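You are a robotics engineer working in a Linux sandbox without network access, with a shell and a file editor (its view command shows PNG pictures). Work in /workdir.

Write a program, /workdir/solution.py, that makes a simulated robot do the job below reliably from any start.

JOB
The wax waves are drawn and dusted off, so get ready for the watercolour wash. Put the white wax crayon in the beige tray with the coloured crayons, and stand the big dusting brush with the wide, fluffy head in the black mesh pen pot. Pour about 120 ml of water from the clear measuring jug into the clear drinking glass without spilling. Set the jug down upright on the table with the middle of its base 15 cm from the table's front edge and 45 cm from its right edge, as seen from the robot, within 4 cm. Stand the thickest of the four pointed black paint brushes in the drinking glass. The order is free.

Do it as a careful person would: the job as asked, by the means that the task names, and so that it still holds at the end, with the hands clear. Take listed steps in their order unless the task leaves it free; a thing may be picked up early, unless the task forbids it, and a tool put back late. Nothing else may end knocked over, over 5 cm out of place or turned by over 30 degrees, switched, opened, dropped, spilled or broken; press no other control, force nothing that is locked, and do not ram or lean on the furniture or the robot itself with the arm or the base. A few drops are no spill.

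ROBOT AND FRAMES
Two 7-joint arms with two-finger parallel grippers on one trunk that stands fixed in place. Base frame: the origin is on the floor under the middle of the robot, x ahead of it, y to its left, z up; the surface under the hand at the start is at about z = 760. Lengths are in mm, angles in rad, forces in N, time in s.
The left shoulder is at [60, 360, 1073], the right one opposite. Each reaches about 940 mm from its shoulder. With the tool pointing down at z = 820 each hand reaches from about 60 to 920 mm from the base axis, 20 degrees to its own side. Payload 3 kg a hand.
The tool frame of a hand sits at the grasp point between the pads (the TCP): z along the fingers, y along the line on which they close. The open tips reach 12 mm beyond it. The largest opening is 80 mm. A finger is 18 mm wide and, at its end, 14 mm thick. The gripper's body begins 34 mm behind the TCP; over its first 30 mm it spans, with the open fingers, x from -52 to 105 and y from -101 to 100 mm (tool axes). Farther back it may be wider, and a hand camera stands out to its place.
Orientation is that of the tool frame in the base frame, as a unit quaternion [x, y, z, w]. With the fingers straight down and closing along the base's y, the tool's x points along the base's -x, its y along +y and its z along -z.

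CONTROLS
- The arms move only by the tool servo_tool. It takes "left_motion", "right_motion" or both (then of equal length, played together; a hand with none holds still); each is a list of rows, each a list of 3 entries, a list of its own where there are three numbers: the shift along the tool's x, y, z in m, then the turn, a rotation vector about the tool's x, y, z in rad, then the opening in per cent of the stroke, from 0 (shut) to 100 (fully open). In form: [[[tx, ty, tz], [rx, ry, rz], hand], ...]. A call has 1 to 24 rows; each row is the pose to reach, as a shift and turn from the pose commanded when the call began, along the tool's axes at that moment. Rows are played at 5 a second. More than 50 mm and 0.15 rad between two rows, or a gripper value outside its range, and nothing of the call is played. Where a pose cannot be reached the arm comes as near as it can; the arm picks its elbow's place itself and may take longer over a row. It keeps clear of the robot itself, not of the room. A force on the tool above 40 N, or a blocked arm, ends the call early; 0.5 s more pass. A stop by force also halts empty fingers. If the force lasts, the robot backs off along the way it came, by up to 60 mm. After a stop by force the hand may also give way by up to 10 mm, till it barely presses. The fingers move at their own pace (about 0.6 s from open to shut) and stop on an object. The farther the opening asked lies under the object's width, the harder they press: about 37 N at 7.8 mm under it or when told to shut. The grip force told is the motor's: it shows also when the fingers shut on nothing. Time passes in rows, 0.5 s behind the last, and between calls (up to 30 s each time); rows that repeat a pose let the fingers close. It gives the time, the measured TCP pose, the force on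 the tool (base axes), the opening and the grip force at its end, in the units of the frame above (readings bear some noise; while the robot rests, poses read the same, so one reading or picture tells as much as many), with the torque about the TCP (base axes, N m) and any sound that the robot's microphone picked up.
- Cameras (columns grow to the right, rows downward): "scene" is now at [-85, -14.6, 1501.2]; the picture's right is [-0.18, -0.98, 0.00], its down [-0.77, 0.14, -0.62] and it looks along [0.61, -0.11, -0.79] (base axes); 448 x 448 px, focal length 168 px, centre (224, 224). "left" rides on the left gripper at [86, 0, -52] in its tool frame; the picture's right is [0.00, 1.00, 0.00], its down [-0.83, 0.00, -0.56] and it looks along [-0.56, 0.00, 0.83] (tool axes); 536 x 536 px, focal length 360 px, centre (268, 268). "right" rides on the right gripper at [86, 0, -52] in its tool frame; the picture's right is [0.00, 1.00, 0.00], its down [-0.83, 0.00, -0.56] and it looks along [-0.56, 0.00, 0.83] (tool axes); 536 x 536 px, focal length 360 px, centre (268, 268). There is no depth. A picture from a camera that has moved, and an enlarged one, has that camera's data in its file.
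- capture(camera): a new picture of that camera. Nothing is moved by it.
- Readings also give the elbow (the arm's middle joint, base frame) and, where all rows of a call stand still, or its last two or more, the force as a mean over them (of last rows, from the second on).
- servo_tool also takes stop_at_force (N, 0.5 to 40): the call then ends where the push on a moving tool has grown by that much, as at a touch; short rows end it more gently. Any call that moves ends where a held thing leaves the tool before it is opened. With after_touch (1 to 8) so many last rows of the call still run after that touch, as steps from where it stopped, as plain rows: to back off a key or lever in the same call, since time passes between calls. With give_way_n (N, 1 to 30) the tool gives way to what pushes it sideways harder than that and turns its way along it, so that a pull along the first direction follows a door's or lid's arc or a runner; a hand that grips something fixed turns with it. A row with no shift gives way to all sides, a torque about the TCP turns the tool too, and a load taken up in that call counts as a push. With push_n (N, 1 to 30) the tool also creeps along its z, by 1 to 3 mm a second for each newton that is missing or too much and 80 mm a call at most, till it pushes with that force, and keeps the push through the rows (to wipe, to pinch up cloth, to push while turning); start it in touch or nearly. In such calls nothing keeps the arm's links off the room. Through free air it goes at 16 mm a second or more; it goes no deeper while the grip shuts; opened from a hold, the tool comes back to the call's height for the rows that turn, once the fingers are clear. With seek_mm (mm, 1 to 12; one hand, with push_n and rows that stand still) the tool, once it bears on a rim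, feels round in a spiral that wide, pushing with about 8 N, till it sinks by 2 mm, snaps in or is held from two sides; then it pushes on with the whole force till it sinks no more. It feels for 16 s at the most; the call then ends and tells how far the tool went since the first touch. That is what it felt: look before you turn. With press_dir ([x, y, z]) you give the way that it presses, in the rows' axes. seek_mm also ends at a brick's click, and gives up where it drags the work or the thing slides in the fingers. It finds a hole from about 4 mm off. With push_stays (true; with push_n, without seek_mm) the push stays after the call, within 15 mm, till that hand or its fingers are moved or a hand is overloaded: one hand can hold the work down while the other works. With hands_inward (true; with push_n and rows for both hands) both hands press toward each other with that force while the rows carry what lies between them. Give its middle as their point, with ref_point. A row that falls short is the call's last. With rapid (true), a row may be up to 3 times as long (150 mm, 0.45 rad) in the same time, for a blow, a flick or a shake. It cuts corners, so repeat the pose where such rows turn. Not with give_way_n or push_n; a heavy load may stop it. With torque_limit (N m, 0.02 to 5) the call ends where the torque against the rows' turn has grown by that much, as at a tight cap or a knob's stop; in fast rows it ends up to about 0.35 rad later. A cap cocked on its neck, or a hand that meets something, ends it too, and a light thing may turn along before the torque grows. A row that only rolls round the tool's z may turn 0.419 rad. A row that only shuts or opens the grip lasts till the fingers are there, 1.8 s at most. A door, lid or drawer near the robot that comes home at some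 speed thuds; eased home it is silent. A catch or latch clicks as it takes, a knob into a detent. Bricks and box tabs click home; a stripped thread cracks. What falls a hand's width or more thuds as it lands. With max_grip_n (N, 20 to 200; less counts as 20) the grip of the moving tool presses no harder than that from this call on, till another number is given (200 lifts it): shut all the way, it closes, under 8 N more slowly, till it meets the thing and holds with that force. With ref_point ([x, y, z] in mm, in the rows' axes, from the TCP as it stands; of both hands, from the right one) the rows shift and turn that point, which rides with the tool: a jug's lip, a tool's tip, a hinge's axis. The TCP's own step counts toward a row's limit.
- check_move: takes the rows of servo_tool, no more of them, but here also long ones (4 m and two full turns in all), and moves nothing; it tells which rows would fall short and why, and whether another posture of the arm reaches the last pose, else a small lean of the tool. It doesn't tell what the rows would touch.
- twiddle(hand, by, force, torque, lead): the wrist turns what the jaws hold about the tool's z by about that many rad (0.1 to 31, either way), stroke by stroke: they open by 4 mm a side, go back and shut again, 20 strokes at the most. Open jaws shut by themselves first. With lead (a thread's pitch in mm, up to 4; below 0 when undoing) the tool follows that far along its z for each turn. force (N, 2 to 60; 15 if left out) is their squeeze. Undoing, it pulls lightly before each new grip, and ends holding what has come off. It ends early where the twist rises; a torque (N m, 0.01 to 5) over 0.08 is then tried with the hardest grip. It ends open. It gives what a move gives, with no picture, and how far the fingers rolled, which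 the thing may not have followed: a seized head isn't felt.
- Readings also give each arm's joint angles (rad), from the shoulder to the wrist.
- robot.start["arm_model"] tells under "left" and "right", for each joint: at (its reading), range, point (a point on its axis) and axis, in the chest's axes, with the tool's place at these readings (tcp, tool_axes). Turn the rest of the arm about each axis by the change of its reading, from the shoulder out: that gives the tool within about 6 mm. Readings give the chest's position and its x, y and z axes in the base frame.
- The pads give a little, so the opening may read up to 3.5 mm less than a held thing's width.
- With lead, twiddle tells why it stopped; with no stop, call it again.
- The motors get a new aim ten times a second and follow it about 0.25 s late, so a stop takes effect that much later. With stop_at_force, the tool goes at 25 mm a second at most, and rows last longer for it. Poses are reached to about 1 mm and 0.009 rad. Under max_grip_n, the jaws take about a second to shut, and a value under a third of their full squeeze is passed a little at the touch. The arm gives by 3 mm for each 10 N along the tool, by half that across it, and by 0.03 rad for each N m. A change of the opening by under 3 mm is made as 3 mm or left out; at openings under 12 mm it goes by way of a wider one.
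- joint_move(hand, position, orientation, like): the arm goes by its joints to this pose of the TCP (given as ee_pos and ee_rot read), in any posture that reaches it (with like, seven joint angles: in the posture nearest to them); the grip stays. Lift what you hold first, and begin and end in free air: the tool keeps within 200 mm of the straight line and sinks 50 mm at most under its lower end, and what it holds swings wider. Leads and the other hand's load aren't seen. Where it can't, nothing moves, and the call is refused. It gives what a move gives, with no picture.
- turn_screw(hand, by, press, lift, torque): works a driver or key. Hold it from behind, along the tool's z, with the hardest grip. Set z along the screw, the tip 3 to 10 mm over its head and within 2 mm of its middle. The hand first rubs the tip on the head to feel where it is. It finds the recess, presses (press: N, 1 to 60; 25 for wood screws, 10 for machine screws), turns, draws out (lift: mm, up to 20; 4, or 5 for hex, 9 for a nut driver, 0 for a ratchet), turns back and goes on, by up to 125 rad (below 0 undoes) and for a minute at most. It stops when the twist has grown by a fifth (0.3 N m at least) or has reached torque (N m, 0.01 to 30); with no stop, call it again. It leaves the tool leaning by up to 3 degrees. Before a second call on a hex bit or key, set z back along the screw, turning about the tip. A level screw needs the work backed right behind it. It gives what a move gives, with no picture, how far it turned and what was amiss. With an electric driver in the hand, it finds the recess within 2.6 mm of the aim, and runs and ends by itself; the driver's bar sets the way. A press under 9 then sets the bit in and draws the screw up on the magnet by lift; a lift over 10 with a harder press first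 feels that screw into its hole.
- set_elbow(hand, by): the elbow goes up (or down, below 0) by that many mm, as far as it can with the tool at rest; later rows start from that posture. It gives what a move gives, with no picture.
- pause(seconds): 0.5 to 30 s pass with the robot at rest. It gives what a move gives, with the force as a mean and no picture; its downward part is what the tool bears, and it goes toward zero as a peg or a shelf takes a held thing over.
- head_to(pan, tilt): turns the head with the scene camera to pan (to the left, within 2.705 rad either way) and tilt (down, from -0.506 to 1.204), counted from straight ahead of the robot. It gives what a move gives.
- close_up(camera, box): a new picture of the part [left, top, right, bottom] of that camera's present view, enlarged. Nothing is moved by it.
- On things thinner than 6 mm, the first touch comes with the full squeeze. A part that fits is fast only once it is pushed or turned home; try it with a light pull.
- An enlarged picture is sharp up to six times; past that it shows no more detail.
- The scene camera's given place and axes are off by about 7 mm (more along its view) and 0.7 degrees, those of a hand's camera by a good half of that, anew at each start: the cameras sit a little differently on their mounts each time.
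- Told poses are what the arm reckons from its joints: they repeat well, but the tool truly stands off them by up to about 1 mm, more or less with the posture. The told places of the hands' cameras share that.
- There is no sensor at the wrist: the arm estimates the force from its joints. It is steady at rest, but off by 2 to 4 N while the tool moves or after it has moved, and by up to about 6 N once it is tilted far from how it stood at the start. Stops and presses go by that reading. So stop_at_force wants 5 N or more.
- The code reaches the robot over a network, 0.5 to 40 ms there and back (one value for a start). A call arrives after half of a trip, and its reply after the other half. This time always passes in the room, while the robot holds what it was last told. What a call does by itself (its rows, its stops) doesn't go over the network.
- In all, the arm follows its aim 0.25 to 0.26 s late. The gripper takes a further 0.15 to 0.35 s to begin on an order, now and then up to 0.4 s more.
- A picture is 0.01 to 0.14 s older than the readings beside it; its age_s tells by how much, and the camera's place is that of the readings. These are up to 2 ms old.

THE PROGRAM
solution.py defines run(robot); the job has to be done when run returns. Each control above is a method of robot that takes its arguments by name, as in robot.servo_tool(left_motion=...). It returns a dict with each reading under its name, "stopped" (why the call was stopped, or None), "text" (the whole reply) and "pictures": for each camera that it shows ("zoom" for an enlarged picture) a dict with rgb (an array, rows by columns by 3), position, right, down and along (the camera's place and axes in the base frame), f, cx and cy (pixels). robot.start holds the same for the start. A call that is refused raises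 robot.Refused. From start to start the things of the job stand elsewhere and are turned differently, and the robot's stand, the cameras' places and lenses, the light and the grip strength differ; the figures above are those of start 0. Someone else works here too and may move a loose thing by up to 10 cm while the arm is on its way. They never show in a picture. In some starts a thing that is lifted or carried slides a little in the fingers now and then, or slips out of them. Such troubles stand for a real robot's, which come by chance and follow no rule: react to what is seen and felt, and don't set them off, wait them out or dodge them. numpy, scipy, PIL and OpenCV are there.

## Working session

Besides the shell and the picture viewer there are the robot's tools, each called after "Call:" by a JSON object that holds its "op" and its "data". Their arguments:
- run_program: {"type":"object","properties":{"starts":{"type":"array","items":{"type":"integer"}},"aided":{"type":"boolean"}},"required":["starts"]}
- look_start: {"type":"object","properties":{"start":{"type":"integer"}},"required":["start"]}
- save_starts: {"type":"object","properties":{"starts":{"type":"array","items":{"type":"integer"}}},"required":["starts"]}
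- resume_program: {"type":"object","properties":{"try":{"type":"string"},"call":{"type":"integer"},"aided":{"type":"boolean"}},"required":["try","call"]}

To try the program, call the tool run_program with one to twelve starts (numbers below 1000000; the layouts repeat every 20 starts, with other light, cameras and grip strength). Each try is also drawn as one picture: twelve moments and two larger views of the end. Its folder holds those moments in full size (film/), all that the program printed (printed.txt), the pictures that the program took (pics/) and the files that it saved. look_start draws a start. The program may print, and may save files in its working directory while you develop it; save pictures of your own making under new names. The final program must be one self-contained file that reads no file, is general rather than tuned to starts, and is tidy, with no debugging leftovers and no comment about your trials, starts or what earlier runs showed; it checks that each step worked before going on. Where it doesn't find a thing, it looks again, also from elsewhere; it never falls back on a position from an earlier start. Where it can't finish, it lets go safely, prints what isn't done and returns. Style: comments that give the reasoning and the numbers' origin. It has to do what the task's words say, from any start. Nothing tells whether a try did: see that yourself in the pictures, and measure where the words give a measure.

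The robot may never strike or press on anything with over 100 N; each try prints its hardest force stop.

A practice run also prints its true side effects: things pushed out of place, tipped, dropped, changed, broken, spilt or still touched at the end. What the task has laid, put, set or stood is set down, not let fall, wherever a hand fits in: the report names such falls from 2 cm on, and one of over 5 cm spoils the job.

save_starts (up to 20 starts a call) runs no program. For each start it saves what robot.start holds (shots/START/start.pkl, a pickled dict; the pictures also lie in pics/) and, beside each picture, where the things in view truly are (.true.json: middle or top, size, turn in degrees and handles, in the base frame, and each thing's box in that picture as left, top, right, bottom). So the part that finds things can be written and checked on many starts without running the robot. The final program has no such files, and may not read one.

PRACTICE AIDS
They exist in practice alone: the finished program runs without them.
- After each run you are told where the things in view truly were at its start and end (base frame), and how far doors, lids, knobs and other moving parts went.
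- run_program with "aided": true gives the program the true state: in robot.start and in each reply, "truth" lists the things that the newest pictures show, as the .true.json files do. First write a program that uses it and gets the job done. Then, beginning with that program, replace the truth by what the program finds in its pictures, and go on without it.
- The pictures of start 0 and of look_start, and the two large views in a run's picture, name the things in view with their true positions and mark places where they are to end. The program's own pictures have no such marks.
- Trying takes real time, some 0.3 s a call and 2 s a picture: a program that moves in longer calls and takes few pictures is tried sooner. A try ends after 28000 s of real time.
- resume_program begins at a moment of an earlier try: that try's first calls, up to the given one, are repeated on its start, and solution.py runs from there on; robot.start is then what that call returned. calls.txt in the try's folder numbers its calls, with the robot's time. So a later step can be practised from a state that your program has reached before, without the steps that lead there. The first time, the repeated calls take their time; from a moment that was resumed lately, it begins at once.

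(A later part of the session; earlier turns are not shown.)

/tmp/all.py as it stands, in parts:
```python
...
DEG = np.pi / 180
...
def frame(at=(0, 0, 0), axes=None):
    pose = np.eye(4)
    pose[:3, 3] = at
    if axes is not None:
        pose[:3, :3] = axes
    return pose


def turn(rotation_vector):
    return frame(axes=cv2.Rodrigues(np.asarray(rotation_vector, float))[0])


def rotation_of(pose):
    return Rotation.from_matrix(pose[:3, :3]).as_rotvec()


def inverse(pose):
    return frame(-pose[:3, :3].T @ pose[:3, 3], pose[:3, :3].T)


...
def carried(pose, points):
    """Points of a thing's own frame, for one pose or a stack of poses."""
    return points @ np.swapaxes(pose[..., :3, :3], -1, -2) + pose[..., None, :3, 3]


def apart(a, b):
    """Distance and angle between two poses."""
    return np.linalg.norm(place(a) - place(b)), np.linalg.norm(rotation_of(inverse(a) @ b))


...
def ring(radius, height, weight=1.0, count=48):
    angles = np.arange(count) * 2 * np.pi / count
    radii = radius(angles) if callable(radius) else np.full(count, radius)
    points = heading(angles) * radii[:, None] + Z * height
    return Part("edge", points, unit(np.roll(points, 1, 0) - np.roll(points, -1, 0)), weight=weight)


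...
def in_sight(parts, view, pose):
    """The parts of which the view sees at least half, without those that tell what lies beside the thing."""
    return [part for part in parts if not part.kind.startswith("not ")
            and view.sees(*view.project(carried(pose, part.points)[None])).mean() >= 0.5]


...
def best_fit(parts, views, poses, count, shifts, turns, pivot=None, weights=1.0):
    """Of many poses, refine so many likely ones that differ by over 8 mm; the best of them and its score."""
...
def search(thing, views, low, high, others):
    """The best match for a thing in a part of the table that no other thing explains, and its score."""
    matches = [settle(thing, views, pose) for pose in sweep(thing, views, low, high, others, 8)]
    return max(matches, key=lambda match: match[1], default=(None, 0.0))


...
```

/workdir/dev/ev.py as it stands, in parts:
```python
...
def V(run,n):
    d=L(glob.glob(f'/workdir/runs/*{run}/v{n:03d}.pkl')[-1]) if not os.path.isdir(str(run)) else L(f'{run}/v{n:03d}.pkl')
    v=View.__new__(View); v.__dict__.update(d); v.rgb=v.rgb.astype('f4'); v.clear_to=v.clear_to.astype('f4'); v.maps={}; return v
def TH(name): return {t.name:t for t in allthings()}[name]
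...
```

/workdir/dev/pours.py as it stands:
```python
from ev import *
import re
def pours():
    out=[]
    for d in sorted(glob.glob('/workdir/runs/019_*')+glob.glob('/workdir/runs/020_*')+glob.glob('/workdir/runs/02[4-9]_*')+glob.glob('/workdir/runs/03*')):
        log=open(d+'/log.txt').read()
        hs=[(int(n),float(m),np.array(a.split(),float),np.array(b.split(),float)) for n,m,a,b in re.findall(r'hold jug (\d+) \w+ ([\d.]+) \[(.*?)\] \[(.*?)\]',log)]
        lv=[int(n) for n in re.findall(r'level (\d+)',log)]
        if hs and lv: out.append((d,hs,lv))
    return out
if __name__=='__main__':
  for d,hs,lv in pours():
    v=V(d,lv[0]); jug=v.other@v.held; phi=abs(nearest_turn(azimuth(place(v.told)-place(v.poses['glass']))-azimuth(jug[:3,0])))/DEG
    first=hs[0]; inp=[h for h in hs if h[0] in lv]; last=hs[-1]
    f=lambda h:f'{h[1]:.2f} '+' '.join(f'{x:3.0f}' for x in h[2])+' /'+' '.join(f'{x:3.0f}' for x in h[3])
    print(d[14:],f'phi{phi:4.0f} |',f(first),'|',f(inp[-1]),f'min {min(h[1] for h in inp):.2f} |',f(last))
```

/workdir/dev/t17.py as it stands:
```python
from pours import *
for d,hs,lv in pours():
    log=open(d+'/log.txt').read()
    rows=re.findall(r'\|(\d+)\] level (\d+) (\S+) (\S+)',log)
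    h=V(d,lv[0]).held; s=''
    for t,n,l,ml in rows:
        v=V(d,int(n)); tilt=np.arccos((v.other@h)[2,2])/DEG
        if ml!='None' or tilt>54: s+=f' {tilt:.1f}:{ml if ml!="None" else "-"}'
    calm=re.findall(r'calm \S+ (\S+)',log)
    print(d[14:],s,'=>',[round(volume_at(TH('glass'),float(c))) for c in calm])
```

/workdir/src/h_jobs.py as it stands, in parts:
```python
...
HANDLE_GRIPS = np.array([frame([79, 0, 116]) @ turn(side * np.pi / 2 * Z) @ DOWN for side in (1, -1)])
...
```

Call:
{"op": "run_program", "data": {"starts": [208,209,210,211,212,213,214,215]}}

```text
start 208: the program ran to its end; ended at 409 s after 212 calls; force stops 0; side effects: none; picture: runs/025_start208/film.png
truly, at the start (base frame, mm): white wax crayon middle [736.0, 5.0, 768.0], turned 93.0 degrees; crayon tray top [358.0, 276.0, 762.0], turned 104.0 degrees; soft dusting brush middle [297.0, 52.0, 770.0], turned 87.0 degrees; pen pot top [538.0, 339.0, 764.0], turned -175.0 degrees; measuring jug middle [379.0, -410.0, 832.0], turned 85.0 degrees; brush glass middle [432.0, -79.0, 806.0], turned 32.0 degrees; front of the craft table top [405.0, -50.0, 760.0], turned -90.0 degrees; thick paint brush middle [541.0, -125.0, 766.0], turned -75.0 degrees; mixing flap middle [618.0, -221.0, 771.0], turned to 180.0 degrees (shut 0.0, open 180.0); brown paint pan middle [655.0, -277.0, 766.0], turned -101.0 degrees; dark indigo paint pan middle [658.0, -261.0, 766.0], turned -101.0 degrees; pink paint pan middle [661.0, -245.0, 766.0], turned -101.0 degrees; dark green paint pan middle [690.0, -282.0, 766.0], turned -101.0 degrees; orange pan of yellow paint middle [665.0, -222.0, 766.0], turned -101.0 degrees; red paint pan middle [693.0, -262.0, 766.0],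 turned -101.0 degrees; olive pan of lemon paint middle [697.0, -245.0, 766.0], turned -101.0 degrees
truly, at the end (base frame, mm): white wax crayon middle [350.0, 303.0, 766.0], turned 53.0 degrees; crayon tray top [358.0, 276.0, 762.0], turned 104.0 degrees; soft dusting brush middle [517.0, 338.0, 849.0], turned -175.0 degrees; measuring jug middle [429.0, -335.0, 832.0], turned 58.0 degrees; brush glass middle [432.0, -79.0, 806.0], turned 32.0 degrees; front of the craft table top [405.0, -50.0, 760.0], turned -90.0 degrees; thick paint brush middle [395.0, -84.0, 862.0], turned 2.0 degrees; roll of paper tape middle [595.0, -560.0, 766.0], turned -90.0 degrees; pen pot middle [537.0, 339.0, 809.0], turned -175.0 degrees
truly, parts that move: mixing flap turns from 0 (shut) to 180 (open) degrees: 180 at the start, 164.4 to 180 on the way, 180 at the end; pan clip slides from 0 (shut) to 1 (open) mm: -0.1 at the start, -0.1 to -0.1 on the way, -0.1 at the end
The glass holds about 121 ml.
The jug stands 151 mm from the front edge and 453 mm from the right one.
The jug stands 149 mm from the front edge and 452 mm from the right one.
All done.

start 209: the program ran to its end; ended at 383 s after 199 calls; force stops 0; side effects: none; picture: runs/025_start209/film.png
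truly, at the start (base frame, mm): white wax crayon middle [736.0, 155.0, 768.0], turned 93.0 degrees; crayon tray top [415.0, 419.0, 762.0], turned 87.0 degrees; soft dusting brush middle [330.0, 180.0, 770.0], turned -90.0 degrees; pen pot top [531.0, 349.0, 764.0], turned 96.0 degrees; measuring jug middle [489.0, -207.0, 832.0], turned 44.0 degrees; brush glass middle [411.0, 65.0, 806.0], turned 18.0 degrees; front of the craft table top [405.0, 100.0, 760.0], turned -90.0 degrees; thick paint brush middle [552.0, 49.0, 766.0], turned 81.0 degrees; pen pot middle [531.0, 349.0, 809.0], turned 96.0 degrees; yellow wax crayon middle [412.0, 355.0, 766.0], turned 177.0 degrees; orange wax crayon middle [413.0, 367.0, 766.0], turned 178.0 degrees; red wax crayon middle [413.0, 378.0, 766.0], turned 177.0 degrees; blue wax crayon middle [414.0, 390.0, 766.0], turned 178.0 degrees; green wax crayon middle [414.0, 401.0, 766.0], turned 177.0 degrees; crayon tray middle [415.0, 419.0, 769.0], turned 87.0 degrees; fine paint brush middle [672.0, 324.0, 763.0], turned 4.0 degrees
truly, at the end (base frame, mm): white wax crayon middle [413.0, 449.0, 766.0], turned 139.0 degrees; crayon tray top [415.0, 419.0, 762.0], turned 87.0 degrees; soft dusting brush middle [512.0, 357.0, 849.0], turned 163.0 degrees; measuring jug middle [435.0, -201.0, 832.0], turned 2.0 degrees; brush glass middle [411.0, 65.0, 806.0], turned 18.0 degrees; front of the craft table top [405.0, 100.0, 760.0], turned -90.0 degrees; thick paint brush middle [375.0, 70.0, 862.0], turned -5.0 degrees; crayon tray middle [415.0, 419.0, 769.0], turned 87.0 degrees; green wax crayon middle [414.0, 401.0, 766.0], turned 177.0 degrees; blue wax crayon middle [414.0, 390.0, 766.0], turned 178.0 degrees; red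 wax crayon middle [413.0, 378.0, 766.0], turned 177.0 degrees; pen pot middle [531.0, 349.0, 809.0], turned 96.0 degrees; orange wax crayon middle [413.0, 367.0, 766.0], turned 178.0 degrees; yellow wax crayon middle [412.0, 355.0, 766.0], turned 177.0 degrees
truly, parts that move: mixing flap turns from 0 (shut) to 180 (open) degrees: 180 at the start, 180 to 180 on the way, 180 at the end; heat tool switch slides from 0 (shut) to 12 (open) mm: 0 at the start, 0 to 0 on the way, 0 at the end; pan clip slides from 0 (shut) to 1 (open) mm: -0.1 at the start, -0.1 to -0.1 on the way, -0.1 at the end
The glass holds about 117 ml.
The jug stands 151 mm from the front edge and 446 mm from the right one.
The jug stands 149 mm from the front edge and 447 mm from the right one.
All done.

start 210: the program ran to its end; ended at 444 s after 227 calls; force stops 0; side effects: none; picture: runs/025_start210/film.png
truly, at the start (base frame, mm): white wax crayon middle [786.0, 155.0, 768.0], turned 93.0 degrees; crayon tray top [460.0, 413.0, 762.0], turned 109.0 degrees; soft dusting brush middle [386.0, 35.0, 770.0], turned -94.0 degrees; pen pot top [590.0, 390.0, 764.0], turned -90.0 degrees; measuring jug middle [527.0, -133.0, 832.0], turned 87.0 degrees; brush glass middle [543.0, 170.0, 806.0], turned 17.0 degrees; front of the craft table top [455.0, 100.0, 760.0], turned -90.0 degrees; thick paint brush middle [620.0, 199.0, 766.0], turned -90.0 degrees; pen pot middle [590.0, 390.0, 809.0], turned -90.0 degrees; red wax crayon middle [474.0, 374.0, 766.0], turned -161.0 degrees; orange wax crayon middle [477.0, 363.0, 766.0], turned -160.0 degrees; blue wax crayon middle [470.0, 385.0, 766.0], turned -160.0 degrees; yellow wax crayon middle [481.0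, 352.0, 766.0], turned -161.0 degrees; green wax crayon middle [466.0, 396.0, 766.0], turned -161.0 degrees; mixing flap middle [668.0, -71.0, 771.0], turned to 180.0 degrees (shut 0.0, open 180.0); crayon tray middle [460.0, 413.0, 769.0], turned 109.0 degrees
truly, at the end (base frame, mm): white wax crayon middle [446.0, 433.0, 766.0], turned 162.0 degrees; crayon tray top [460.0, 413.0, 762.0], turned 109.0 degrees; soft dusting brush middle [569.0, 391.0, 850.0], turned 166.0 degrees; measuring jug middle [483.0, -188.0, 832.0], turned 26.0 degrees; brush glass middle [543.0, 170.0, 806.0], turned 17.0 degrees; front of the craft table top [455.0, 100.0, 760.0], turned -90.0 degrees; thick paint brush middle [547.0, 133.0, 862.0], turned 103.0 degrees; crayon tray middle [460.0, 413.0, 769.0], turned 109.0 degrees; pen pot middle [590.0, 390.0, 809.0], turned -90.0 degrees
truly, parts that move: mixing flap turns from 0 (shut) to 180 (open) degrees: 180 at the start, 180 to 180 on the way, 180 at the end; heat tool switch slides from 0 (shut) to 12 (open) mm: 0 at the start, 0 to 0 on the way, 0 at the end; watercolour tin lid turns from 0 (shut) to 180 (open) degrees: 180 at the start, 180 to 180 on the way, 180 at the end
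The glass holds about 118 ml.
The jug stands 149 mm from the front edge and 451 mm from the right one.
The jug stands 152 mm from the front edge and 451 mm from the right one.
All done.

start 211: the program ran to its end; ended at 446 s after 219 calls; force stops 0; side effects: none; picture: runs/025_start211/film.png
truly, at the start (base frame, mm): white wax crayon middle [836.0, 55.0, 768.0], turned 93.0 degrees; crayon tray top [439.0, 293.0, 762.0], turned -91.0 degrees; soft dusting brush middle [394.0, -22.0, 770.0], turned 87.0 degrees; pen pot top [642.0, 315.0, 764.0], turned 92.0 degrees; measuring jug middle [564.0, -221.0, 832.0], turned 94.0 degrees; brush glass middle [483.0, -29.0, 806.0], turned -173.0 degrees; front of the craft table top [505.0, 0.0, 760.0], turned -90.0 degrees; thick paint brush middle [670.0, 99.0, 766.0], turned -90.0 degrees; brush glass top [483.0, -29.0, 772.0], turned -173.0 degrees; mixing flap middle [718.0, -171.0, 771.0], turned to 180.0 degrees (shut 0.0, open 180.0); pen pot middle [642.0, 315.0, 809.0], turned 92.0 degrees; crayon tray middle [439.0, 293.0, 769.0], turned -91.0 degrees; green wax crayon middle [439.0, 311.0, 766.0], turned -1.0 degrees; dark indigo paint pan middle [758.0, -211.0, 766.0], turned -101.0 degrees; pink paint pan middle [761.0, -195.0, 766.0], turned -101.0 degrees; brown paint pan middle [755.0, -227.0, 766.0], turned -101.0 degrees
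truly, at the end (base frame, mm): crayon tray top [439.0, 293.0, 762.0], turned -91.0 degrees; soft dusting brush middle [623.0, 320.0, 850.0], turned 163.0 degrees; measuring jug middle [532.0, -306.0, 832.0], turned -11.0 degrees; brush glass middle [483.0, -29.0, 806.0], turned -173.0 degrees; thick paint brush middle [448.0, -16.0, 862.0], turned -17.0 degrees; brush glass top [483.0, -29.0, 772.0], turned -173.0 degrees; orange wax crayon middle [440.0, 345.0, 766.0], turned 0.0 degrees
truly, parts that move: mixing flap turns from 0 (shut) to 180 (open) degrees: 180 at the start, 180 to 180 on the way, 180 at the end; watercolour tin lid turns from 0 (shut) to 180 (open) degrees: 180 at the start, 180 to 180 on the way, 180 at the end
The glass holds about 114 ml.
The jug stands 149 mm from the front edge and 452 mm from the right one.
The jug stands 147 mm from the front edge and 447 mm from the right one.
All done.

start 212: the program ran to its end; ended at 469 s after 230 calls; force stops 0; side effects: none; picture: runs/025_start212/film.png
truly, at the start (base frame, mm): white wax crayon middle [786.0, 205.0, 768.0], turned 93.0 degrees; crayon tray top [471.0, 340.0, 762.0], turned 99.0 degrees; soft dusting brush middle [349.0, 228.0, 770.0], turned 82.0 degrees; pen pot top [590.0, 440.0, 764.0], turned -90.0 degrees; measuring jug middle [478.0, -57.0, 832.0], turned 64.0 degrees; brush glass middle [449.0, 116.0, 806.0], turned -101.0 degrees; front of the craft table top [455.0, 150.0, 760.0], turned -90.0 degrees; thick paint brush middle [628.0, 209.0, 766.0], turned -85.0 degrees; brush glass top [449.0, 116.0, 772.0], turned -101.0 degrees; crayon tray middle [471.0, 340.0, 769.0], turned 99.0 degrees; green wax crayon middle [474.0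, 322.0, 766.0], turned -171.0 degrees; blue wax crayon middle [476.0, 311.0, 766.0], turned -170.0 degrees; red wax crayon middle [477.0, 299.0, 766.0], turned -171.0 degrees; pen pot middle [590.0, 440.0, 809.0], turned -90.0 degrees; orange wax crayon middle [479.0, 288.0, 766.0], turned -170.0 degrees; yellow wax crayon middle [481.0, 277.0, 766.0], turned -171.0 degrees
truly, at the end (base frame, mm): white wax crayon middle [466.0, 369.0, 766.0], turned 46.0 degrees; crayon tray top [471.0, 340.0, 762.0], turned 99.0 degrees; soft dusting brush middle [570.0, 439.0, 849.0], turned -180.0 degrees; pen pot top [590.0, 440.0, 764.0], turned -90.0 degrees; measuring jug middle [483.0, -146.0, 832.0], turned 24.0 degrees; brush glass middle [449.0, 116.0, 806.0], turned -101.0 degrees; thick paint brush middle [415.0, 131.0, 862.0], turned -19.0 degrees; brush glass top [449.0, 116.0, 772.0], turned -101.0 degrees; pen pot middle [590.0, 440.0, 809.0], turned -90.0 degrees
truly, parts that move: mixing flap turns from 0 (shut) to 180 (open) degrees: 180 at the start, 180 to 180 on the way, 180 at the end; watercolour tin lid turns from 0 (shut) to 180 (open) degrees: 180 at the start, 180 to 180 on the way, 180 at the end
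Trouble: the jug has been moved.
The glass holds about 118 ml.
The jug stands 152 mm from the front edge and 449 mm from the right one.
The jug stands 151 mm from the front edge and 447 mm from the right one.
All done.

start 213: the program ran to its end; ended at 492 s after 249 calls; force stops 0; side effects: none; picture: runs/025_start213/film.png
truly, at the start (base frame, mm): white wax crayon middle [736.0, 105.0, 768.0], turned 93.0 degrees; crayon tray top [466.0, 173.0, 762.0], turned -73.0 degrees; soft dusting brush middle [301.0, 0.0, 770.0], turned -92.0 degrees; pen pot top [529.0, 367.0, 764.0], turned -15.0 degrees; measuring jug middle [368.0, -256.0, 832.0], turned 30.0 degrees; brush glass middle [445.0, -42.0, 806.0], turned -22.0 degrees; front of the craft table top [405.0, 50.0, 760.0], turned -90.0 degrees; thick paint brush middle [581.0, 114.0, 766.0], turned -89.0 degrees; brush glass top [445.0, -42.0, 772.0], turned -22.0 degrees; pen pot middle [529.0, 367.0, 809.0], turned -15.0 degrees; fine paint brush middle [672.0, 273.0, 763.0], turned 4.0 degrees; medium paint brush middle [701.0, 284.0, 765.0], turned 0.0 degrees; thin paint brush middle [692.0, 265.0, 764.0], turned 7.0 degrees; narrow brush towel middle [711.0, 278.0, 760.0], its own corners [[596.0, 316.0, 760.0], [598.0, 236.0, 760.0], [827.0, 241.0, 762.0], [825.0, 320.0, 761.0]], 100% lying open; practice card middle [660.0, 440.0, 760.0], turned -86.0 degrees; mixing flap middle [618.0, -121.0, 771.0], turned to 180.0 degrees (shut 0.0, open 180.0)
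truly, at the end (base frame, mm): white wax crayon middle [474.0, 145.0, 766.0], turned 158.0 degrees; crayon tray top [466.0, 173.0, 762.0], turned -73.0 degrees; soft dusting brush middle [509.0, 371.0, 850.0], turned 177.0 degrees; measuring jug middle [434.0, -256.0, 832.0], turned -28.0 degrees; brush glass middle [444.0, -41.0, 806.0], turned -21.0 degrees; front of the craft table top [405.0, 50.0, 760.0], turned -90.0 degrees; thick paint brush middle [409.0, -27.0, 862.0], turned -17.0 degrees; pen pot middle [529.0, 367.0, 809.0], turned -15.0 degrees; roll of paper tape middle [595.0, -460.0, 766.0], turned -90.0 degrees
truly, parts that move: mixing flap turns from 0 (shut) to 180 (open) degrees: 180 at the start, 180 to 180 on the way, 180 at the end
Trouble: the jug slipped out of the fingers.
The jug stands 262 mm from the front edge and 593 mm from the right one.
The jug stands 154 mm from the front edge and 449 mm from the right one.
The jug stands 151 mm from the front edge and 453 mm from the right one.
All done.

start 214: the program ran to its end; ended at 434 s after 225 calls; force stops 0; side effects: none; picture: runs/025_start214/film.png
truly, at the start (base frame, mm): white wax crayon middle [836.0, 205.0, 768.0], turned 93.0 degrees; crayon tray top [565.0, 284.0, 762.0], turned 15.0 degrees; soft dusting brush middle [423.0, -16.0, 770.0], turned 91.0 degrees; pen pot top [640.0, 440.0, 764.0], turned -90.0 degrees; measuring jug middle [603.0, 3.0, 832.0], turned -168.0 degrees; brush glass middle [404.0, 158.0, 806.0], turned 14.0 degrees; front of the craft table top [505.0, 150.0, 760.0], turned -90.0 degrees; thick paint brush middle [670.0, 249.0, 766.0], turned -90.0 degrees; brush glass top [404.0, 158.0, 772.0], turned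 14.0 degrees; yellow wax crayon middle [503.0, 267.0, 766.0], turned 105.0 degrees; orange wax crayon middle [514.0, 270.0, 766.0], turned 107.0 degrees; red wax crayon middle [526.0, 273.0, 766.0], turned 105.0 degrees; blue wax crayon middle [537.0, 276.0, 766.0], turned 107.0 degrees; green wax crayon middle [548.0, 279.0, 766.0], turned 105.0 degrees; crayon tray middle [565.0, 284.0, 769.0], turned 15.0 degrees; pen pot middle [640.0, 440.0, 809.0], turned -90.0 degrees
truly, at the end (base frame, mm): white wax crayon middle [595.0, 293.0, 766.0], turned 68.0 degrees; crayon tray top [565.0, 284.0, 762.0], turned 15.0 degrees; soft dusting brush middle [619.0, 441.0, 850.0], turned -169.0 degrees; pen pot top [640.0, 440.0, 764.0], turned -90.0 degrees; measuring jug middle [513.0, -130.0, 832.0], turned 118.0 degrees; brush glass middle [404.0, 158.0, 806.0], turned 14.0 degrees; front of the craft table top [505.0, 150.0, 760.0], turned -90.0 degrees; thick paint brush middle [368.0, 153.0, 862.0], turned 5.0 degrees; pen pot middle [640.0, 440.0, 809.0], turned -90.0 degrees
truly, parts that move: mixing flap turns from 0 (shut) to 180 (open) degrees: 180 at the start, 180 to 180 on the way, 180 at the end; watercolour tin lid turns from 0 (shut) to 180 (open) degrees: 180 at the start, 180 to 180 on the way, 180 at the end
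The glass holds about 126 ml.
The jug stands 150 mm from the front edge and 455 mm from the right one.
The jug stands 150 mm from the front edge and 458 mm from the right one.
All done.

start 215: the program ran to its end; ended at 428 s after 218 calls; force stops 0; side effects: none; picture: runs/025_start215/film.png
truly, at the start (base frame, mm): white wax crayon middle [686.0, 55.0, 768.0], turned 93.0 degrees; crayon tray top [439.0, 107.0, 762.0], turned -87.0 degrees; soft dusting brush middle [265.0, 192.0, 770.0], turned 69.0 degrees; pen pot top [490.0, 290.0, 764.0], turned -90.0 degrees; measuring jug middle [388.0, -318.0, 832.0], turned -46.0 degrees; brush glass middle [319.0, -43.0, 806.0], turned 1.0 degrees; front of the craft table top [355.0, 0.0, 760.0], turned -90.0 degrees; thick paint brush middle [520.0, 99.0, 766.0], turned -90.0 degrees; pen pot middle [490.0, 290.0, 809.0], turned -90.0 degrees; yellow wax crayon middle [436.0, 171.0, 766.0], turned 3.0 degrees; orange wax crayon middle [437.0, 159.0, 766.0], turned 4.0 degrees; red wax crayon middle [437.0, 148.0, 766.0], turned 3.0 degrees; blue wax crayon middle [438.0, 136.0, 766.0], turned 4.0 degrees; green wax crayon middle [438.0, 125.0, 766.0], turned 3.0 degrees; crayon tray middle [439.0, 107.0, 769.0], turned -87.0 degrees; fine paint brush middle [622.0, 224.0, 763.0], turned 4.0 degrees
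truly, at the end (base frame, mm): white wax crayon middle [439.0, 78.0, 766.0], turned 143.0 degrees; crayon tray top [439.0, 107.0, 762.0], turned -87.0 degrees; soft dusting brush middle [485.0, 309.0, 850.0], turned 105.0 degrees; pen pot top [490.0, 290.0, 764.0], turned -90.0 degrees; measuring jug middle [386.0, -302.0, 832.0], turned -23.0 degrees; brush glass middle [319.0, -43.0, 806.0], turned 1.0 degrees; front of the craft table top [355.0, 0.0, 760.0], turned -90.0 degrees; thick paint brush middle [285.0, -59.0, 862.0], turned 19.0 degrees; roll of paper tape middle [545.0, -510.0, 766.0], turned -90.0 degrees; heat tool switch middle [669.0, -603.0, 815.0], slid to 0.0 (shut 0.0, open 12.0); flat greeting card middle [590.0, 530.0, 760.0], turned -93.0 degrees; pen pot middle [490.0, 290.0, 809.0], turned -90.0 degrees
truly, parts that move: mixing flap turns from 0 (shut) to 180 (open) degrees: 180 at the start, 180 to 180 on the way, 180 at the end; heat tool switch slides from 0 (shut) to 12 (open) mm: 0 at the start, 0 to 0 on the way, 0 at the end; watercolour tin lid turns from 0 (shut) to 180 (open) degrees: 180 at the start, 180 to 180 on the way, 180 at the end
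The glass holds about 113 ml.
The jug stands 153 mm from the front edge and 448 mm from the right one.
The jug stands 152 mm from the front edge and 453 mm from the right one.
All done.
```

```bash
cd /workdir; grep -n "took jug" runs/025_start213/log.txt; sed -n '/took jug/,$p' runs/025_start213/log.txt | cut -c1-150 | head -70; cd dev; python t17.py | tail -8
```

```text
48:[491|225] took jug right (420.9,-221.9,876.0 y122 t0) at [ 79.   0. 116.] width 48.2 41.6
102:[1229|358] took jug right (597.9,-150.4,876.0 y-126 t0) at [ 79.  -0. 116.] width 48.0 41.4
[491|225] took jug right (420.9,-221.9,876.0 y122 t0) at [ 79.   0. 116.] width 48.2 41.6
[491|225] best right None None 0 (421.2,-221.6,890.6 y122 t0) [-0.4 -0.2  0.8  2.8  0.3  0.5  1.2]
[546|250] best right 22 (1.4, 0) 21 (565.2,-110.9,1042.5 y60 t35) [ 0.4 -0.   0.2  2.3 -0.8  0.8 -3.1]
[559|257] best left 10 (0.3, 0) 34 (513.4,199.6,1017.6 y75 t34) [ 0.3 -0.1 -0.2  2.3  0.7  1.1 -2.1]
[560|257] spot glass [26] True (444.9,-44.6,760.0 y0 t0) same 0.56 other 0.22
[561|257] hold jug 26 True 0.68 [-0.6  0.3 -0. ] [-1.2  2.3 10.1] (573.6,-117.0,895.2 y-30 t35)
[566|259] best right 22 (0.0, 0) 16 (556.4,-107.4,1048.6 y60 t34) [ 0.4 -0.   0.2  2.3 -0.8  0.8 -3.1]
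[567|259] spot glass [27] True (444.9,-45.0,760.0 y0 t0) same 0.57 other 0.22
[568|259] hold jug 27 True 0.69 [-0.7  0.3  0. ] [-1.4  2.2  9.4] (563.6,-113.6,901.8 y-30 t35)
[579|264] hold jug 28 True 0.61 [-0.8  0.1 -0.1] [-0.7  2.8  9.9] (568.2,-117.4,835.7 y-30 t40)
[584|266] hold jug 29 True 0.65 [-0.6  0.3  0.2] [-1.   2.8 10.2] (573.4,-118.1,840.3 y-31 t45)
[584|266] level 29 None None
[589|268] hold jug 30 True 0.68 [-0.5  0.4  0.1] [-1.9  2.8 11.1] (577.0,-122.2,847.1 y-30 t50)
[589|268] level 30 None None
[605|270] hold jug 31 True 0.69 [-0.6  0.6  0.1] [-2.2  2.5 11.3] (578.5,-121.6,849.9 y-30 t52)
[605|270] level 31 None None
[627|273] hold jug 32 True 0.69 [-0.5  0.5  0.3] [-1.7  3.1 11.6] (577.6,-122.9,853.4 y-30 t53)
[627|273] level 32 None None
[657|275] hold jug 33 True 0.69 [-0.6  0.5 -0.1] [-1.7  2.8 10.9] (580.0,-122.6,856.9 y-29 t56)
[658|275] level 33 None None
[682|278] hold jug 34 True 0.68 [-0.5  0.4  0.4] [-1.4  2.9 11.2] (580.3,-121.7,860.8 y-31 t58)
[682|278] level 34 None None
[712|280] hold jug 35 True 0.65 [-0.5  0.4  0.2] [-1.5  2.5 11.1] (580.1,-123.8,863.8 y-29 t60)
[712|280] level 35 None None
[745|283] hold jug 36 True 0.67 [-0.5  0.3  0.3] [-1.7  2.5 10.9] (580.4,-123.7,867.8 y-30 t62)
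[745|283] level 36 None None
[774|285] hold jug 37 True 0.70 [-0.5  0.2  0.3] [-1.2  2.5 10.8] (580.4,-123.0,871.6 y-30 t63)
[774|285] level 37 None None
[824|288] hold jug 38 True 0.69 [-0.4  0.4  0.2] [-1.4  2.6 11.4] (581.6,-123.0,875.2 y-30 t66)
[824|288] level 38 17.0 10
[878|290] hold jug 39 True 0.69 [-0.5  0.2  0.4] [-1.8  2.5 11.4] (580.3,-124.2,879.3 y-30 t68)
[878|290] level 39 23.0 31
[927|293] hold jug 40 True 0.69 [-0.4  0.3 -0.4] [-1.6  2.5 12. ] (579.8,-123.1,884.3 y-28 t69)
[927|293] level 40 29.5 54
[979|296] hold jug 41 True 0.70 [-0.6  0.3  0.2] [-2.5  1.9 11.7] (579.0,-123.7,890.2 y-31 t72)
[979|296] level 41 38.5 87
[1019|298] hold jug 42 True 0.70 [-0.5  0.2  0. ] [-1.7  2.  11.5] (579.0,-121.3,894.4 y-30 t73)
[1019|298] level 42 42.5 102
[1055|300] hold jug 43 True 0.70 [-0.4  0.2 -0.2] [-1.5  2.3 11.7] (578.9,-122.4,896.1 y-30 t73)
[1055|300] level 43 46.5 117
[1092|305] level 44 45.5 113
[1094|305] calm 44.5 44.0
[1116|310] TROUBLE the jug slipped out of the fingers
[1173|332] best right 24 (0.2, 0) 249 (564.4,-136.2,1031.8 y90 t29) [0.2 0.  0.1 2.2 0.7 0.9 1.4]
[1175|332] spot jug [46] True (533.7,-107.3,760.0 y-34 t0) same 0.13 other 0.53
[1178|334] best right 24 (0.0, 0) 251 (534.4,-128.9,1031.1 y90 t29) [ 0.3 -0.1  0.1  2.3  0.7  0.8  1.4]
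[1180|334] spot jug [47] True (533.8,-106.0,760.0 y-34 t0) same 0.56 other 0.38
[1192|342] best right 1 (0.2, 0) 1 (598.9,-150.2,955.8 y-124 t0) [ 0.2  0.2  0.1  2.1 -0.   0.8 -0.6]
[1200|347] best left 30 (0.1, 0) 56 (333.1,14.0,1101.5 y150 t6) [ 0.2 -0.5  0.7  2.4  0.3  1.1  0.1]
[1202|347] spot glass [48] True (443.9,-41.6,760.0 y0 t0) same 0.75 other 0.39
[1202|347] spot jug [48] True (538.0,-107.9,760.0 y-34 t0) same 0.89 other 0.39
[1205|347] confirm jug 49 True 4 0.55 (533.7,-104.4,760.0 y-36 t0)
[1217|354] spot jug [50] True (537.7,-107.8,760.0 y-36 t0) same 0.76 other 0.41
[1217|354] just_moved jug 50 False
[1229|358] took jug right (597.9,-150.4,876.0 y-126 t0) at [ 79.  -0. 116.] width 48.0 41.4
[1258|370] best right 11 (1.3, 0) 68 (488.3,-290.2,975.9 y-120 t0) [ 0.1 -0.2  0.   2.6  0.   0.8 -0.9]
[1270|375] best left 18 (3.9, 0) 42 (230.4,-58.0,1094.9 y135 t25) [ 0.3 -0.8  0.9  2.6  0.6  0.7 -0. ]
[1273|375] hold jug 51 True 0.79 [ 0.  -0.3 -0.1] [ 1.2 -3.2 -2. ] (422.6,-253.6,861.7 y-30 t0)
[1299|386] felt right 8.6 (487.1,-287.1,876.5 y-120 t0) [-0.6, 0.0, -1.3]
[1310|391] spot jug [52] True (424.7,-250.7,760.0 y-29 t0) same 0.63 other 0.4
[1333|404] best left 39 (1.6, 0) 16 (583.5,132.1,856.1 y-91 t25) [-0.2  0.5  0.6  2.2  0.4  0.4  1.5]
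[1340|409] best right 48 (1.8, 0) 50 (397.5,7.9,1101.2 y-120 t6) [ 0.3 -0.3  0.5  2.3  0.2  1.  -0.3]
[1342|409] spot glass [53] True (443.2,-40.9,760.0 y0 t0) same 0.56 other 0.24
[1343|409] spot pen pot [53] True (528.9,365.4,760.0 y0 t0) same 0.78 other 0.39
[1345|409] spot thick paint brush [54] True (581.3,112.8,766.0 y-89 t0) same 0.87 other 0.6
[1360|419] just_moved thick paint brush 55 False
[1368|423] took thick paint brush left (580.9,137.4,775.9 y-89 t25) at [-25.   0.  10.] width 9.6 41.6
[1368|423] best left None None 0 (580.5,137.7,790.8 y-89 t25) [-0.2  0.6  0.5  2.2  0.4  0.3  1.4]
[1420|448] best left 11 (1.5, 0) 13 (401.8,-29.6,1018.0 y-15 t43) [-0.3  1.   1.4  1.7 -0.4  1.8 -2.1]
[1426|452] best right 33 (2.7, 0) 43 (306.3,-227.1,1149.6 y-120 t14) [ 0.3 -1.1  0.1  2.8  0.3  1.3 -0.8]
025_start208  55.3:- 57.3:- 59.3:- 61.2:- 63.4:5 65.2:31 67.3:63 69.3:89 70.6:115 64.6:106 70.9:111 65.4:117 => [109, 121]
025_start209  54.1:- 56.1:- 58.1:- 60.0:- 62.0:17 64.1:47 66.3:93 67.4:115 61.6:107 => [117]
025_start210  54.0:- 56.1:- 58.1:- 60.0:- 62.0:2 64.0:26 66.2:61 68.3:91 69.2:115 63.3:113 => [118]
025_start211  54.6:- 56.4:- 58.7:- 60.9:- 62.7:- 64.8:5 66.5:29 68.8:58 70.6:85 72.0:111 72.5:115 66.7:113 => [114]
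025_start212  54.3:- 56.0:- 58.4:- 60.3:-27 62.1:7 64.3:42 66.2:74 68.1:104 68.4:121 62.6:113 => [118]
025_start213  56.1:- 57.8:- 60.0:- 61.8:- 63.7:- 65.9:10 67.8:31 69.8:54 71.9:87 73.2:102 73.8:117 67.8:113 => [115]
025_start214  55.7:- 57.7:- 59.8:- 61.7:- 63.4:9 65.7:38 67.8:71 69.2:94 70.2:111 70.9:126 65.1:121 => [126]
025_start215  55.7:- 57.9:- 60.0:- 61.9:- 63.8:- 65.7:14 68.0:38 69.9:49 71.7:96 72.6:96 73.0:111 67.4:109 => [113]
```

View /workdir/runs/025_start213/film.png

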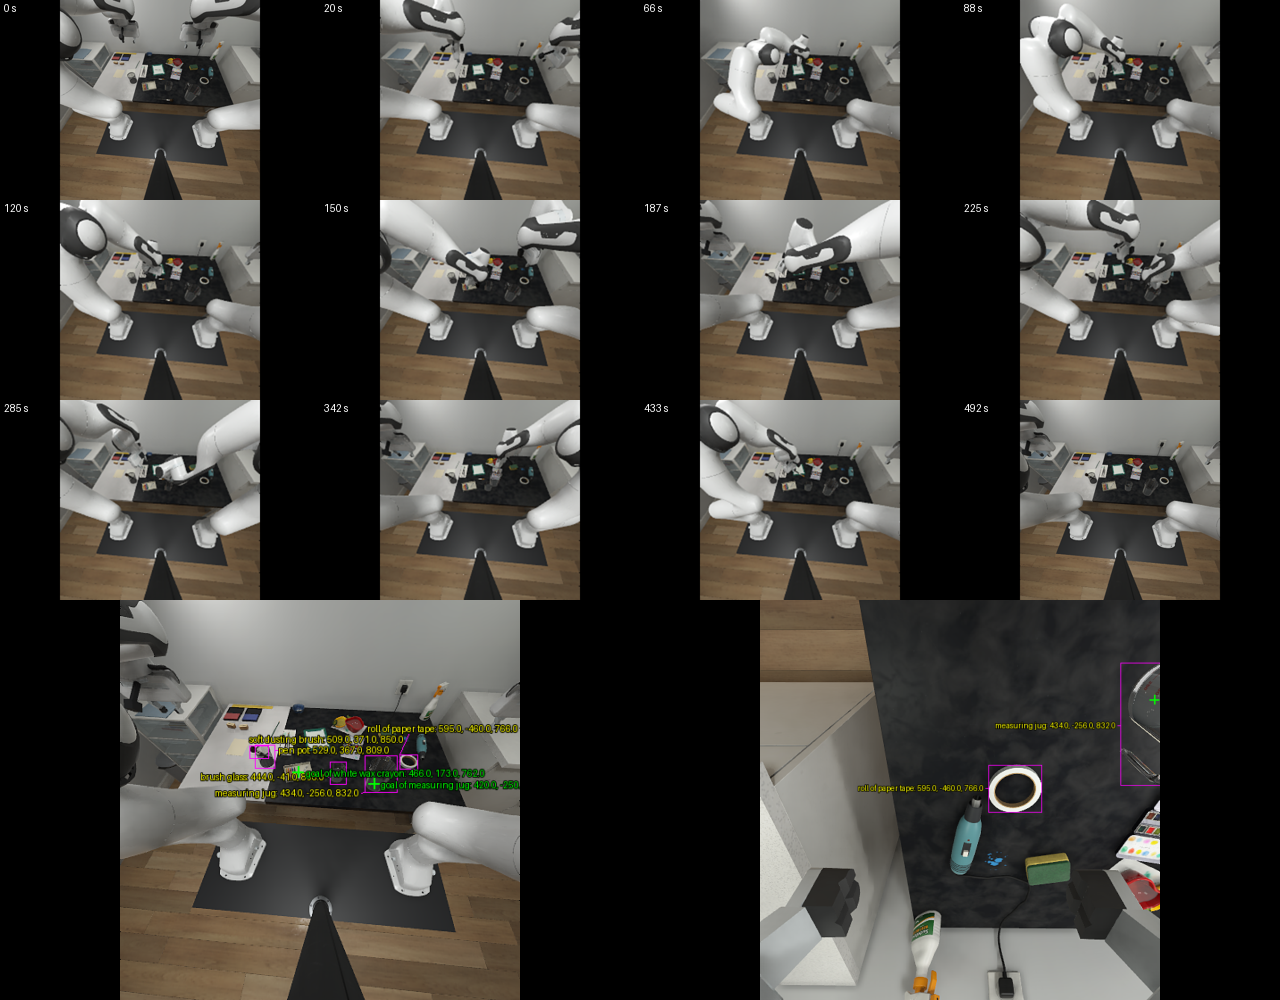

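```bash
cd /workdir; awk '$2>295 && $2<335' runs/025_start213/calls.txt | tr '\n' ';'; echo; for s in 208 209 210 211 212 213 214 215; do echo == $s; grep "hold\|TROUBLE" runs/025_start$s/log.txt | awk '!/hold jug/ || (++n%6==1)' | cut -c1-110; done
```

```text
154 295.5 s servo_tool;155 295.5 s close_up;156 297.8 s servo_tool;157 297.8 s close_up;158 300.1 s servo_tool;159 300.1 s close_up;160 305.4 s servo_tool;161 305.4 s close_up;162 305.5 s close_up;163 310.1 s servo_tool;164 310.1 s check_move;165 315.4 s servo_tool;166 316.1 s servo_tool;167 318.4 s servo_tool;168 318.5 s check_move;169 323.8 s servo_tool;170 329.1 s servo_tool;171 332.2 s servo_tool;172 332.2 s close_up;173 333.1 s check_move;174 334.2 s servo_tool;175 334.2 s close_up;
== 208
[265|97] hold crayon 11 [-0.  0.  0.] [-0.  0.  0.]
[411|165] hold dusting brush 18 True 0.83 [ 0.  -0.1 -0.1] [ 0.6  0.2 -0.5] (502.5,339.7,984.1 y180 t68)
[567|242] hold jug 24 True 0.62 [-2.4 -0.2 -0.5] [ 0.1  0.1 -2.8] (295.4,-114.5,904.5 y-165 t37)
[670|258] hold jug 30 True 0.68 [-1.4  0.2 -0.2] [ 0.3  1.6 -2. ] (282.0,-116.2,858.2 y-165 t55)
[937|273] hold jug 36 True 0.67 [-2.1 -0.2 -0.5] [ 0.9  1.  -2. ] (280.5,-116.8,879.9 y-164 t68)
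[1342|376] hold thick paint brush 49 True 0.93 [-0.   0.3 -0.1] [ 0.3  0.2 -0. ] (388.8,-78.4,991.9 y-1 t68)
== 209
[247|98] hold crayon 11 [ 0. -1. -0.] [0. 0. 0.]
[366|159] hold dusting brush 18 True 0.84 [ 0.  -0.5 -0.1] [2.6 0.2 0.4] (497.5,356.6,982.2 y165 t69)
[496|228] hold jug 24 True 0.66 [ 1.9  1.1 -0.9] [ 0.4 -2.   0.4] (548.1,22.2,903.0 y-14 t37)
[597|244] hold jug 30 True 0.65 [ 1.9  0.7 -0.7] [-0.6 -4.1 -0.1] (561.6,25.4,857.5 y-15 t56)
[891|259] hold jug 36 True 0.66 [ 1.7  0.5 -1.2] [ 1.2 -1.8  2.3] (561.9,22.3,877.6 y-14 t67)
[1120|344] hold thick paint brush 44 True 0.99 [ 0.  -0.1 -0.1] [3.3 0.  1.1] (369.1,61.8,988.4 y1 t68)
== 210
[250|101] hold crayon 12 [-0. -0. -0.] [1.7 0.  0.5]
[265|106] hold crayon 14 [-0. -0.  0.] [1.7 0.  0.5]
[390|170] hold dusting brush 21 True 0.80 [ 0.  -0.2 -0.1] [ 6.1 -0.3  2.1] (553.6,397.5,979.3 y164 t68)
[539|248] hold jug 27 True 0.66 [-2.3 -1.2 -0.5] [-0.3  2.2  0.5] (664.3,92.1,903.2 y-29 t37)
[679|264] hold jug 33 True 0.61 [-2.9 -1.4 -0.9] [-0.6  1.6 -0.1] (675.9,90.1,857.8 y-29 t56)
[945|279] hold jug 39 True 0.60 [-2.9 -1.2 -0.8] [-1.2  2.   0.1] (676.6,90.5,881.7 y-30 t69)
[1278|408] hold thick paint brush 51 True 0.93 [ 0.   0.6 -0. ] [ 1.1 -0.3  2.4] (556.4,124.4,989.8 y105 t67)
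== 211
[239|96] hold crayon 11 [-0. -1. -0.] [-0.  0. -0.]
[377|166] hold dusting brush 18 True 0.76 [ 0.   4.2 -0. ] [ 3.4 -0.2  5.9] (608.7,325.4,979.1 y165 t64)
[526|246] hold jug 24 True 0.68 [-4.7  0.4  0.8] [-1.4  3.4  4.1] (616.5,-102.2,900.9 y-31 t40)
[621|262] hold jug 30 True 0.64 [-3.9  0.1  1.1] [-1.1  3.   7.4] (616.8,-102.0,856.1 y-30 t54)
[850|278] hold jug 36 True 0.64 [-2.9 -0.2  0.9] [-1.9  2.7  9.7] (617.1,-109.5,874.8 y-29 t65)
[1300|407] hold thick paint brush 48 True 0.86 [-0.2 -1.4  0.4] [0.2 1.9 2.3] (433.4,-20.5,989.3 y-16 t69)
== 212
[236|93] hold crayon 11 [-0. -1. -0.] [-0.  0.  0.]
[376|161] hold dusting brush 18 True 0.89 [ 0.  -0.6 -0. ] [3.7 0.3 1.5] (555.4,440.6,980.9 y179 t68)
[465|210] TROUBLE the jug has been moved
[604|278] hold jug 28 True 0.58 [-2.3  1.4 -0.1] [-1.   2.   2.4] (592.1,82.9,900.9 y-15 t37)
[748|293] hold jug 34 True 0.60 [-2.4  0.4  0.5] [-0.6  1.7  2.3] (598.2,76.7,857.4 y-15 t56)
[1027|308] hold jug 40 True 0.55 [-2.2  0.5 -0.3] [-0.   1.4  3. ] (600.9,74.2,879.0 y-12 t68)
[1368|433] hold thick paint brush 49 True 0.86 [-0.1 -0.4  0. ] [-5.5 -0.  -2.2] (405.2,126.5,996.7 y-15 t68)
== 213
[249|97] hold crayon 11 [ 0. -0. -0.] [ 0. -0. -0.]
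[375|158] hold dusting brush 18 True 0.88 [ 0.  -0.1 -0.1] [4.7 0.5 1.1] (497.3,363.1,980.3 y180 t68)
[561|257] hold jug 26 True 0.68 [-0.6  0.3 -0. ] [-1.2  2.3 10.1] (573.6,-117.0,895.2 y-30 t35)
[627|273] hold jug 32 True 0.69 [-0.5  0.5  0.3] [-1.7  3.1 11.6] (577.6,-122.9,853.4 y-30 t53)
[824|288] hold jug 38 True 0.69 [-0.4  0.4  0.2] [-1.4  2.6 11.4] (581.6,-123.0,875.2 y-30 t66)
[1116|310] TROUBLE the jug slipped out of the fingers
[1273|375] hold jug 51 True 0.79 [ 0.  -0.3 -0.1] [ 1.2 -3.2 -2. ] (422.6,-253.6,861.7 y-30 t0)
[1428|452] hold thick paint brush 56 True 0.85 [ 0.  -0.5 -0.1] [-0.4 -0.2  0.7] (401.0,-29.0,991.2 y-15 t68)
== 214
[206|91] hold crayon 11 [ 0.  1. -0.] [ 0.  0. -0.]
[351|163] hold dusting brush 18 True 0.87 [ 0.   0.  -0.1] [ 2.1  0.5 -0.9] (607.3,429.1,984.4 y-164 t68)
[468|226] hold jug 24 True 0.64 [-1.3 -1.   0.5] [1.2 1.2 1.8] (263.2,159.5,901.9 y179 t36)
[544|243] hold jug 30 True 0.66 [-1.4 -0.4  0.5] [0.9 0.2 1.5] (250.3,159.9,857.0 y-179 t56)
[778|258] hold jug 36 True 0.64 [-1.3 -0.1  0.1] [0.4 0.2 0.6] (248.7,159.1,879.8 y-180 t68)
[1251|398] hold thick paint brush 51 True 0.96 [-0.   0.4  0. ] [-0.5  0.4 -0.4] (363.9,159.5,993.0 y-0 t68)
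== 215
[248|96] hold crayon 11 [-0.  1.  0.] [ 0. -0. -0.]
[382|165] hold dusting brush 18 True 0.85 [-0.1 -4.8  0.1] [3.7 0.1 2.1] (480.0,328.3,979.6 y104 t73)
[390|168] hold dusting brush 19 True 0.85 [-0.2 -4.7  0.4] [3.5 0.2 2. ] (480.1,325.5,985.0 y106 t68)
[525|238] hold jug 25 True 0.63 [ 4.2  0.5 -0.4] [ 1.3 -1.8  0.6] (423.5,-150.2,903.0 y-45 t39)
[625|254] hold jug 31 True 0.64 [ 2.6  0.5 -2.4] [-0.8 -2.9  4.4] (427.5,-153.3,855.7 y-44 t55)
[849|270] hold jug 37 True 0.64 [ 2.2  0.1 -1.8] [-0.2 -2.7  6.1] (430.7,-153.8,877.7 y-45 t67)
[1270|387] hold thick paint brush 49 True 0.88 [ 0.1  0.5 -0.2] [ 0.4 -0.3 -0.8] (279.4,-53.9,992.3 y16 t68)
```

```bash
cd /workdir/dev; cat > t21.py <<'E'
from pours import *
jug=TH('jug')
def nominal(h): return min((inverse(g) for g in HANDLE_GRIPS),key=lambda g:apart(g,h)[1])
def hold(v):
    h0=nominal(v.held)
    opts=np.array(list(itertools.product(range(-9,10,3),range(-20,5,4))))
    poses=v.other@np.array([turn(a*DEG*Y)@h0@frame(s*Z) for a,s in opts])
    ps=in_sight(jug.parts+[ring(50.5,.5)],v,v.other@h0)
    pose,m=best_fit(ps,[v],poses,2,(2,1.5,2),np.array((2,2,.7))*DEG,v.other,1-.003*np.abs(opts).sum(1))
    D=inverse(v.other@h0)@pose
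    return f'{-(carried(D,np.array([[101,0,116.]]))[0,2]-116):3.0f}/{-rotation_of(D)[1]/DEG:1.0f}'
for d,hs,lv in pours():
    if len(sys.argv)>1 and not any(s in d for s in sys.argv[1:]): continue
    ns=[h[0] for h in hs]; ns=ns[:1]+ns[1:-1:3]+ns[-1:]
    print(d[14:],re.search(r'took jug.*width (.*)',open(d+'/log.txt').read()).group(1),' '.join(hold(V(d,n)) for n in ns),flush=True)
E
python t21.py
```

```text
019_start101 48.3 34.3   1/2  -3/3  -1/3   3/2   2/2   1/2   2/4
019_start103 48.4 26.7   0/1   1/2   1/2   1/2  -1/2  -2/2   2/1
019_start105 48.2 33.6   1/1   1/1  -0/2   1/1  -0/2   0/1   3/3
019_start106 48.5 23.4   2/1  -1/2   2/2   5/2   5/2   3/2  -4/3
019_start107 48.4 19.0  -2/3  -2/1   3/2   5/2   1/2   3/1   3/0
019_start108 48.3 31.0   5/2   8/2   7/2   4/3   2/3  10/-2
019_start109 48.3 32.2   1/2   1/1   2/1   1/2   1/2   1/2   3/3
019_start116 48.2 33.3  -1/2  -4/3  -1/2   3/1   1/1   0/1   2/4
020_start110 48.2 29.9   6/1   6/2   6/1   4/2   1/3   5/2   5/4
020_start112 48.4 26.1   3/3   1/4   2/4   5/3   5/3   3/3   1/3
020_start113 48.2 37.9  -0/3  -1/3  -1/3   1/3  -2/3  -1/3   1/3  -1/0
020_start117 48.3 28.8  -3/1  -1/0  -0/-0   2/-0   3/-0   7/-1  -2/1
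020_start118 48.3 34.6   3/-1   0/-0   2/-1   1/-1   2/-1   2/-1   5/-2
020_start119 48.3 40.6   2/-1   0/-0   2/-0   2/-0   3/-1   2/-0  -1/-1
020_start135 48.2 40.2   2/0  -1/1  -0/1   1/0  -1/1   0/1   3/-0
020_start136 48.0 42.9  -4/1   2/0   1/0   4/0  -1/-0   0/-0  -0/-2
024_start200 48.3 35.4   8/3   5/3   5/3   6/2   8/2   6/3
024_start201 48.4 21.1   1/2   1/2   1/2   1/2   1/2   0/2   5/-1
024_start202 48.3 22.2  -1/1  -1/1   0/1   1/1   0/1  -0/1
024_start203 48.3 43.9   1/-1   1/-1   0/-1   0/-1  -1/-1  -1/-0  -1/-0   0/0
024_start204 48.0 36.5   1/-0   1/-1   2/-1   0/0   2/0   2/-0   0/0
024_start205 47.9 38.5   0/2   1/1   4/3   3/3   3/3   3/3  -1/3
024_start206 48.3 18.5   7/3   7/3   9/3  11/3   6/4   4/4   8/3
024_start207 47.9 34.6   1/0   0/0   2/-0  -0/1   2/0   7/-3
025_start208 48.3 37.4  -4/2   4/1   3/1  -1/1  -1/2   0/2   2/-0
025_start209 48.5 25.5  -0/2   3/2  -0/2   0/2   0/2  -1/1
025_start210 48.3 24.0  -0/2  -1/3  -2/3  -1/3  -1/3  -0/3   4/4
025_start211 48.3 21.0   2/5   3/4   9/3  10/3   9/4   7/3   9/3   9/3
025_start212 48.4 20.3   2/2   1/3  -1/3   2/2   1/3   1/2  11/1
025_start213 48.2 41.6  10/1   9/1  12/0  11/1  12/0  11/1  12/0  -2/-0
025_start214 48.4 36.5   2/1   1/1   1/1   1/1   0/2   0/2   4/-1
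025_start215 48.2 40.4   8/0   3/3   2/3   3/2   3/2   5/2   3/2   4/2
```

```bash
cd /workdir/dev; cp ../solution.py v025.py; cat x3.py; cat x4.py
```

```text
def _which(robot):
    for k in range(20):
        s=_pk.load(open(f'/workdir/shots/{k}/start.pkl','rb'))
        if np.allclose(s['left_ee_pos'],robot.start['left_ee_pos'],atol=1.5) and np.allclose(s['right_ee_pos'],robot.start['right_ee_pos'],atol=1.5): return k
def _inject_slips(names,rng,lo=.3,hi=1.):
    f=Hand.follow; todo=list(names)
    def follow(h,poses,**o):
        if h.load is not None and h.load.name in todo and len(poses)>18:
            todo.remove(h.load.name); r=int(len(poses)*rng.uniform(lo,hi)); f(h,poses[:r])
            _log('INJECT slip',h.load.name,_ps(h.pose()@h.held)); h.asked_opening=h.width+14; f(h,[h.pose()]*5); h.asked_opening=0
            return f(h,[h.pose()]*6) and f(h,poses[r:])
        return f(h,poses,**o)
    Hand.follow=follow
def _inject_shift(names,rng):
    t=Job.take; todo=list(names)
    def take(j,h,g):
        if j.thing.name in todo:
            todo.remove(j.thing.name); s=rng.choice([-1,1])*rng.uniform(25,50); d=frame(j.thing.pose[:3,0]*[1,1,0]*s)
            _log('INJECT shift',j.thing.name,s); j.thing.pose=d@j.thing.pose; g=replace(g,tool=d@g.tool)
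        return t(j,h,g)
    Job.take=take
def _x(robot):
    k=_which(robot); rng=np.random.default_rng(k+_SEED); b=Bench(robot); look_round(b,3)
    c,d,j,p=CrayonJob(b,b.crayon,b.tray),DusterJob(b,b.duster,b.pot),JugJob(b),PaintBrushJob(b,b.brush,b.glass); j.poured=120
    jobs=_scenario(k,rng,robot,b,c,d,j,p)
    again=[x for x in jobs if not carry_out(robot,x)]; print('undone',[x.title for x in again if not carry_out(robot,x)])
    for h in (b.left,b.right): attempt(robot,lambda:b.park(h),2)
_run=_x
_SEED=100
def _scenario(k,rng,robot,b,c,d,j,p):
    S=[b.crayon.name,b.duster.name,b.brush.name]
    _inject_slips(S,rng,.15,.9); return [c,d,p]
```

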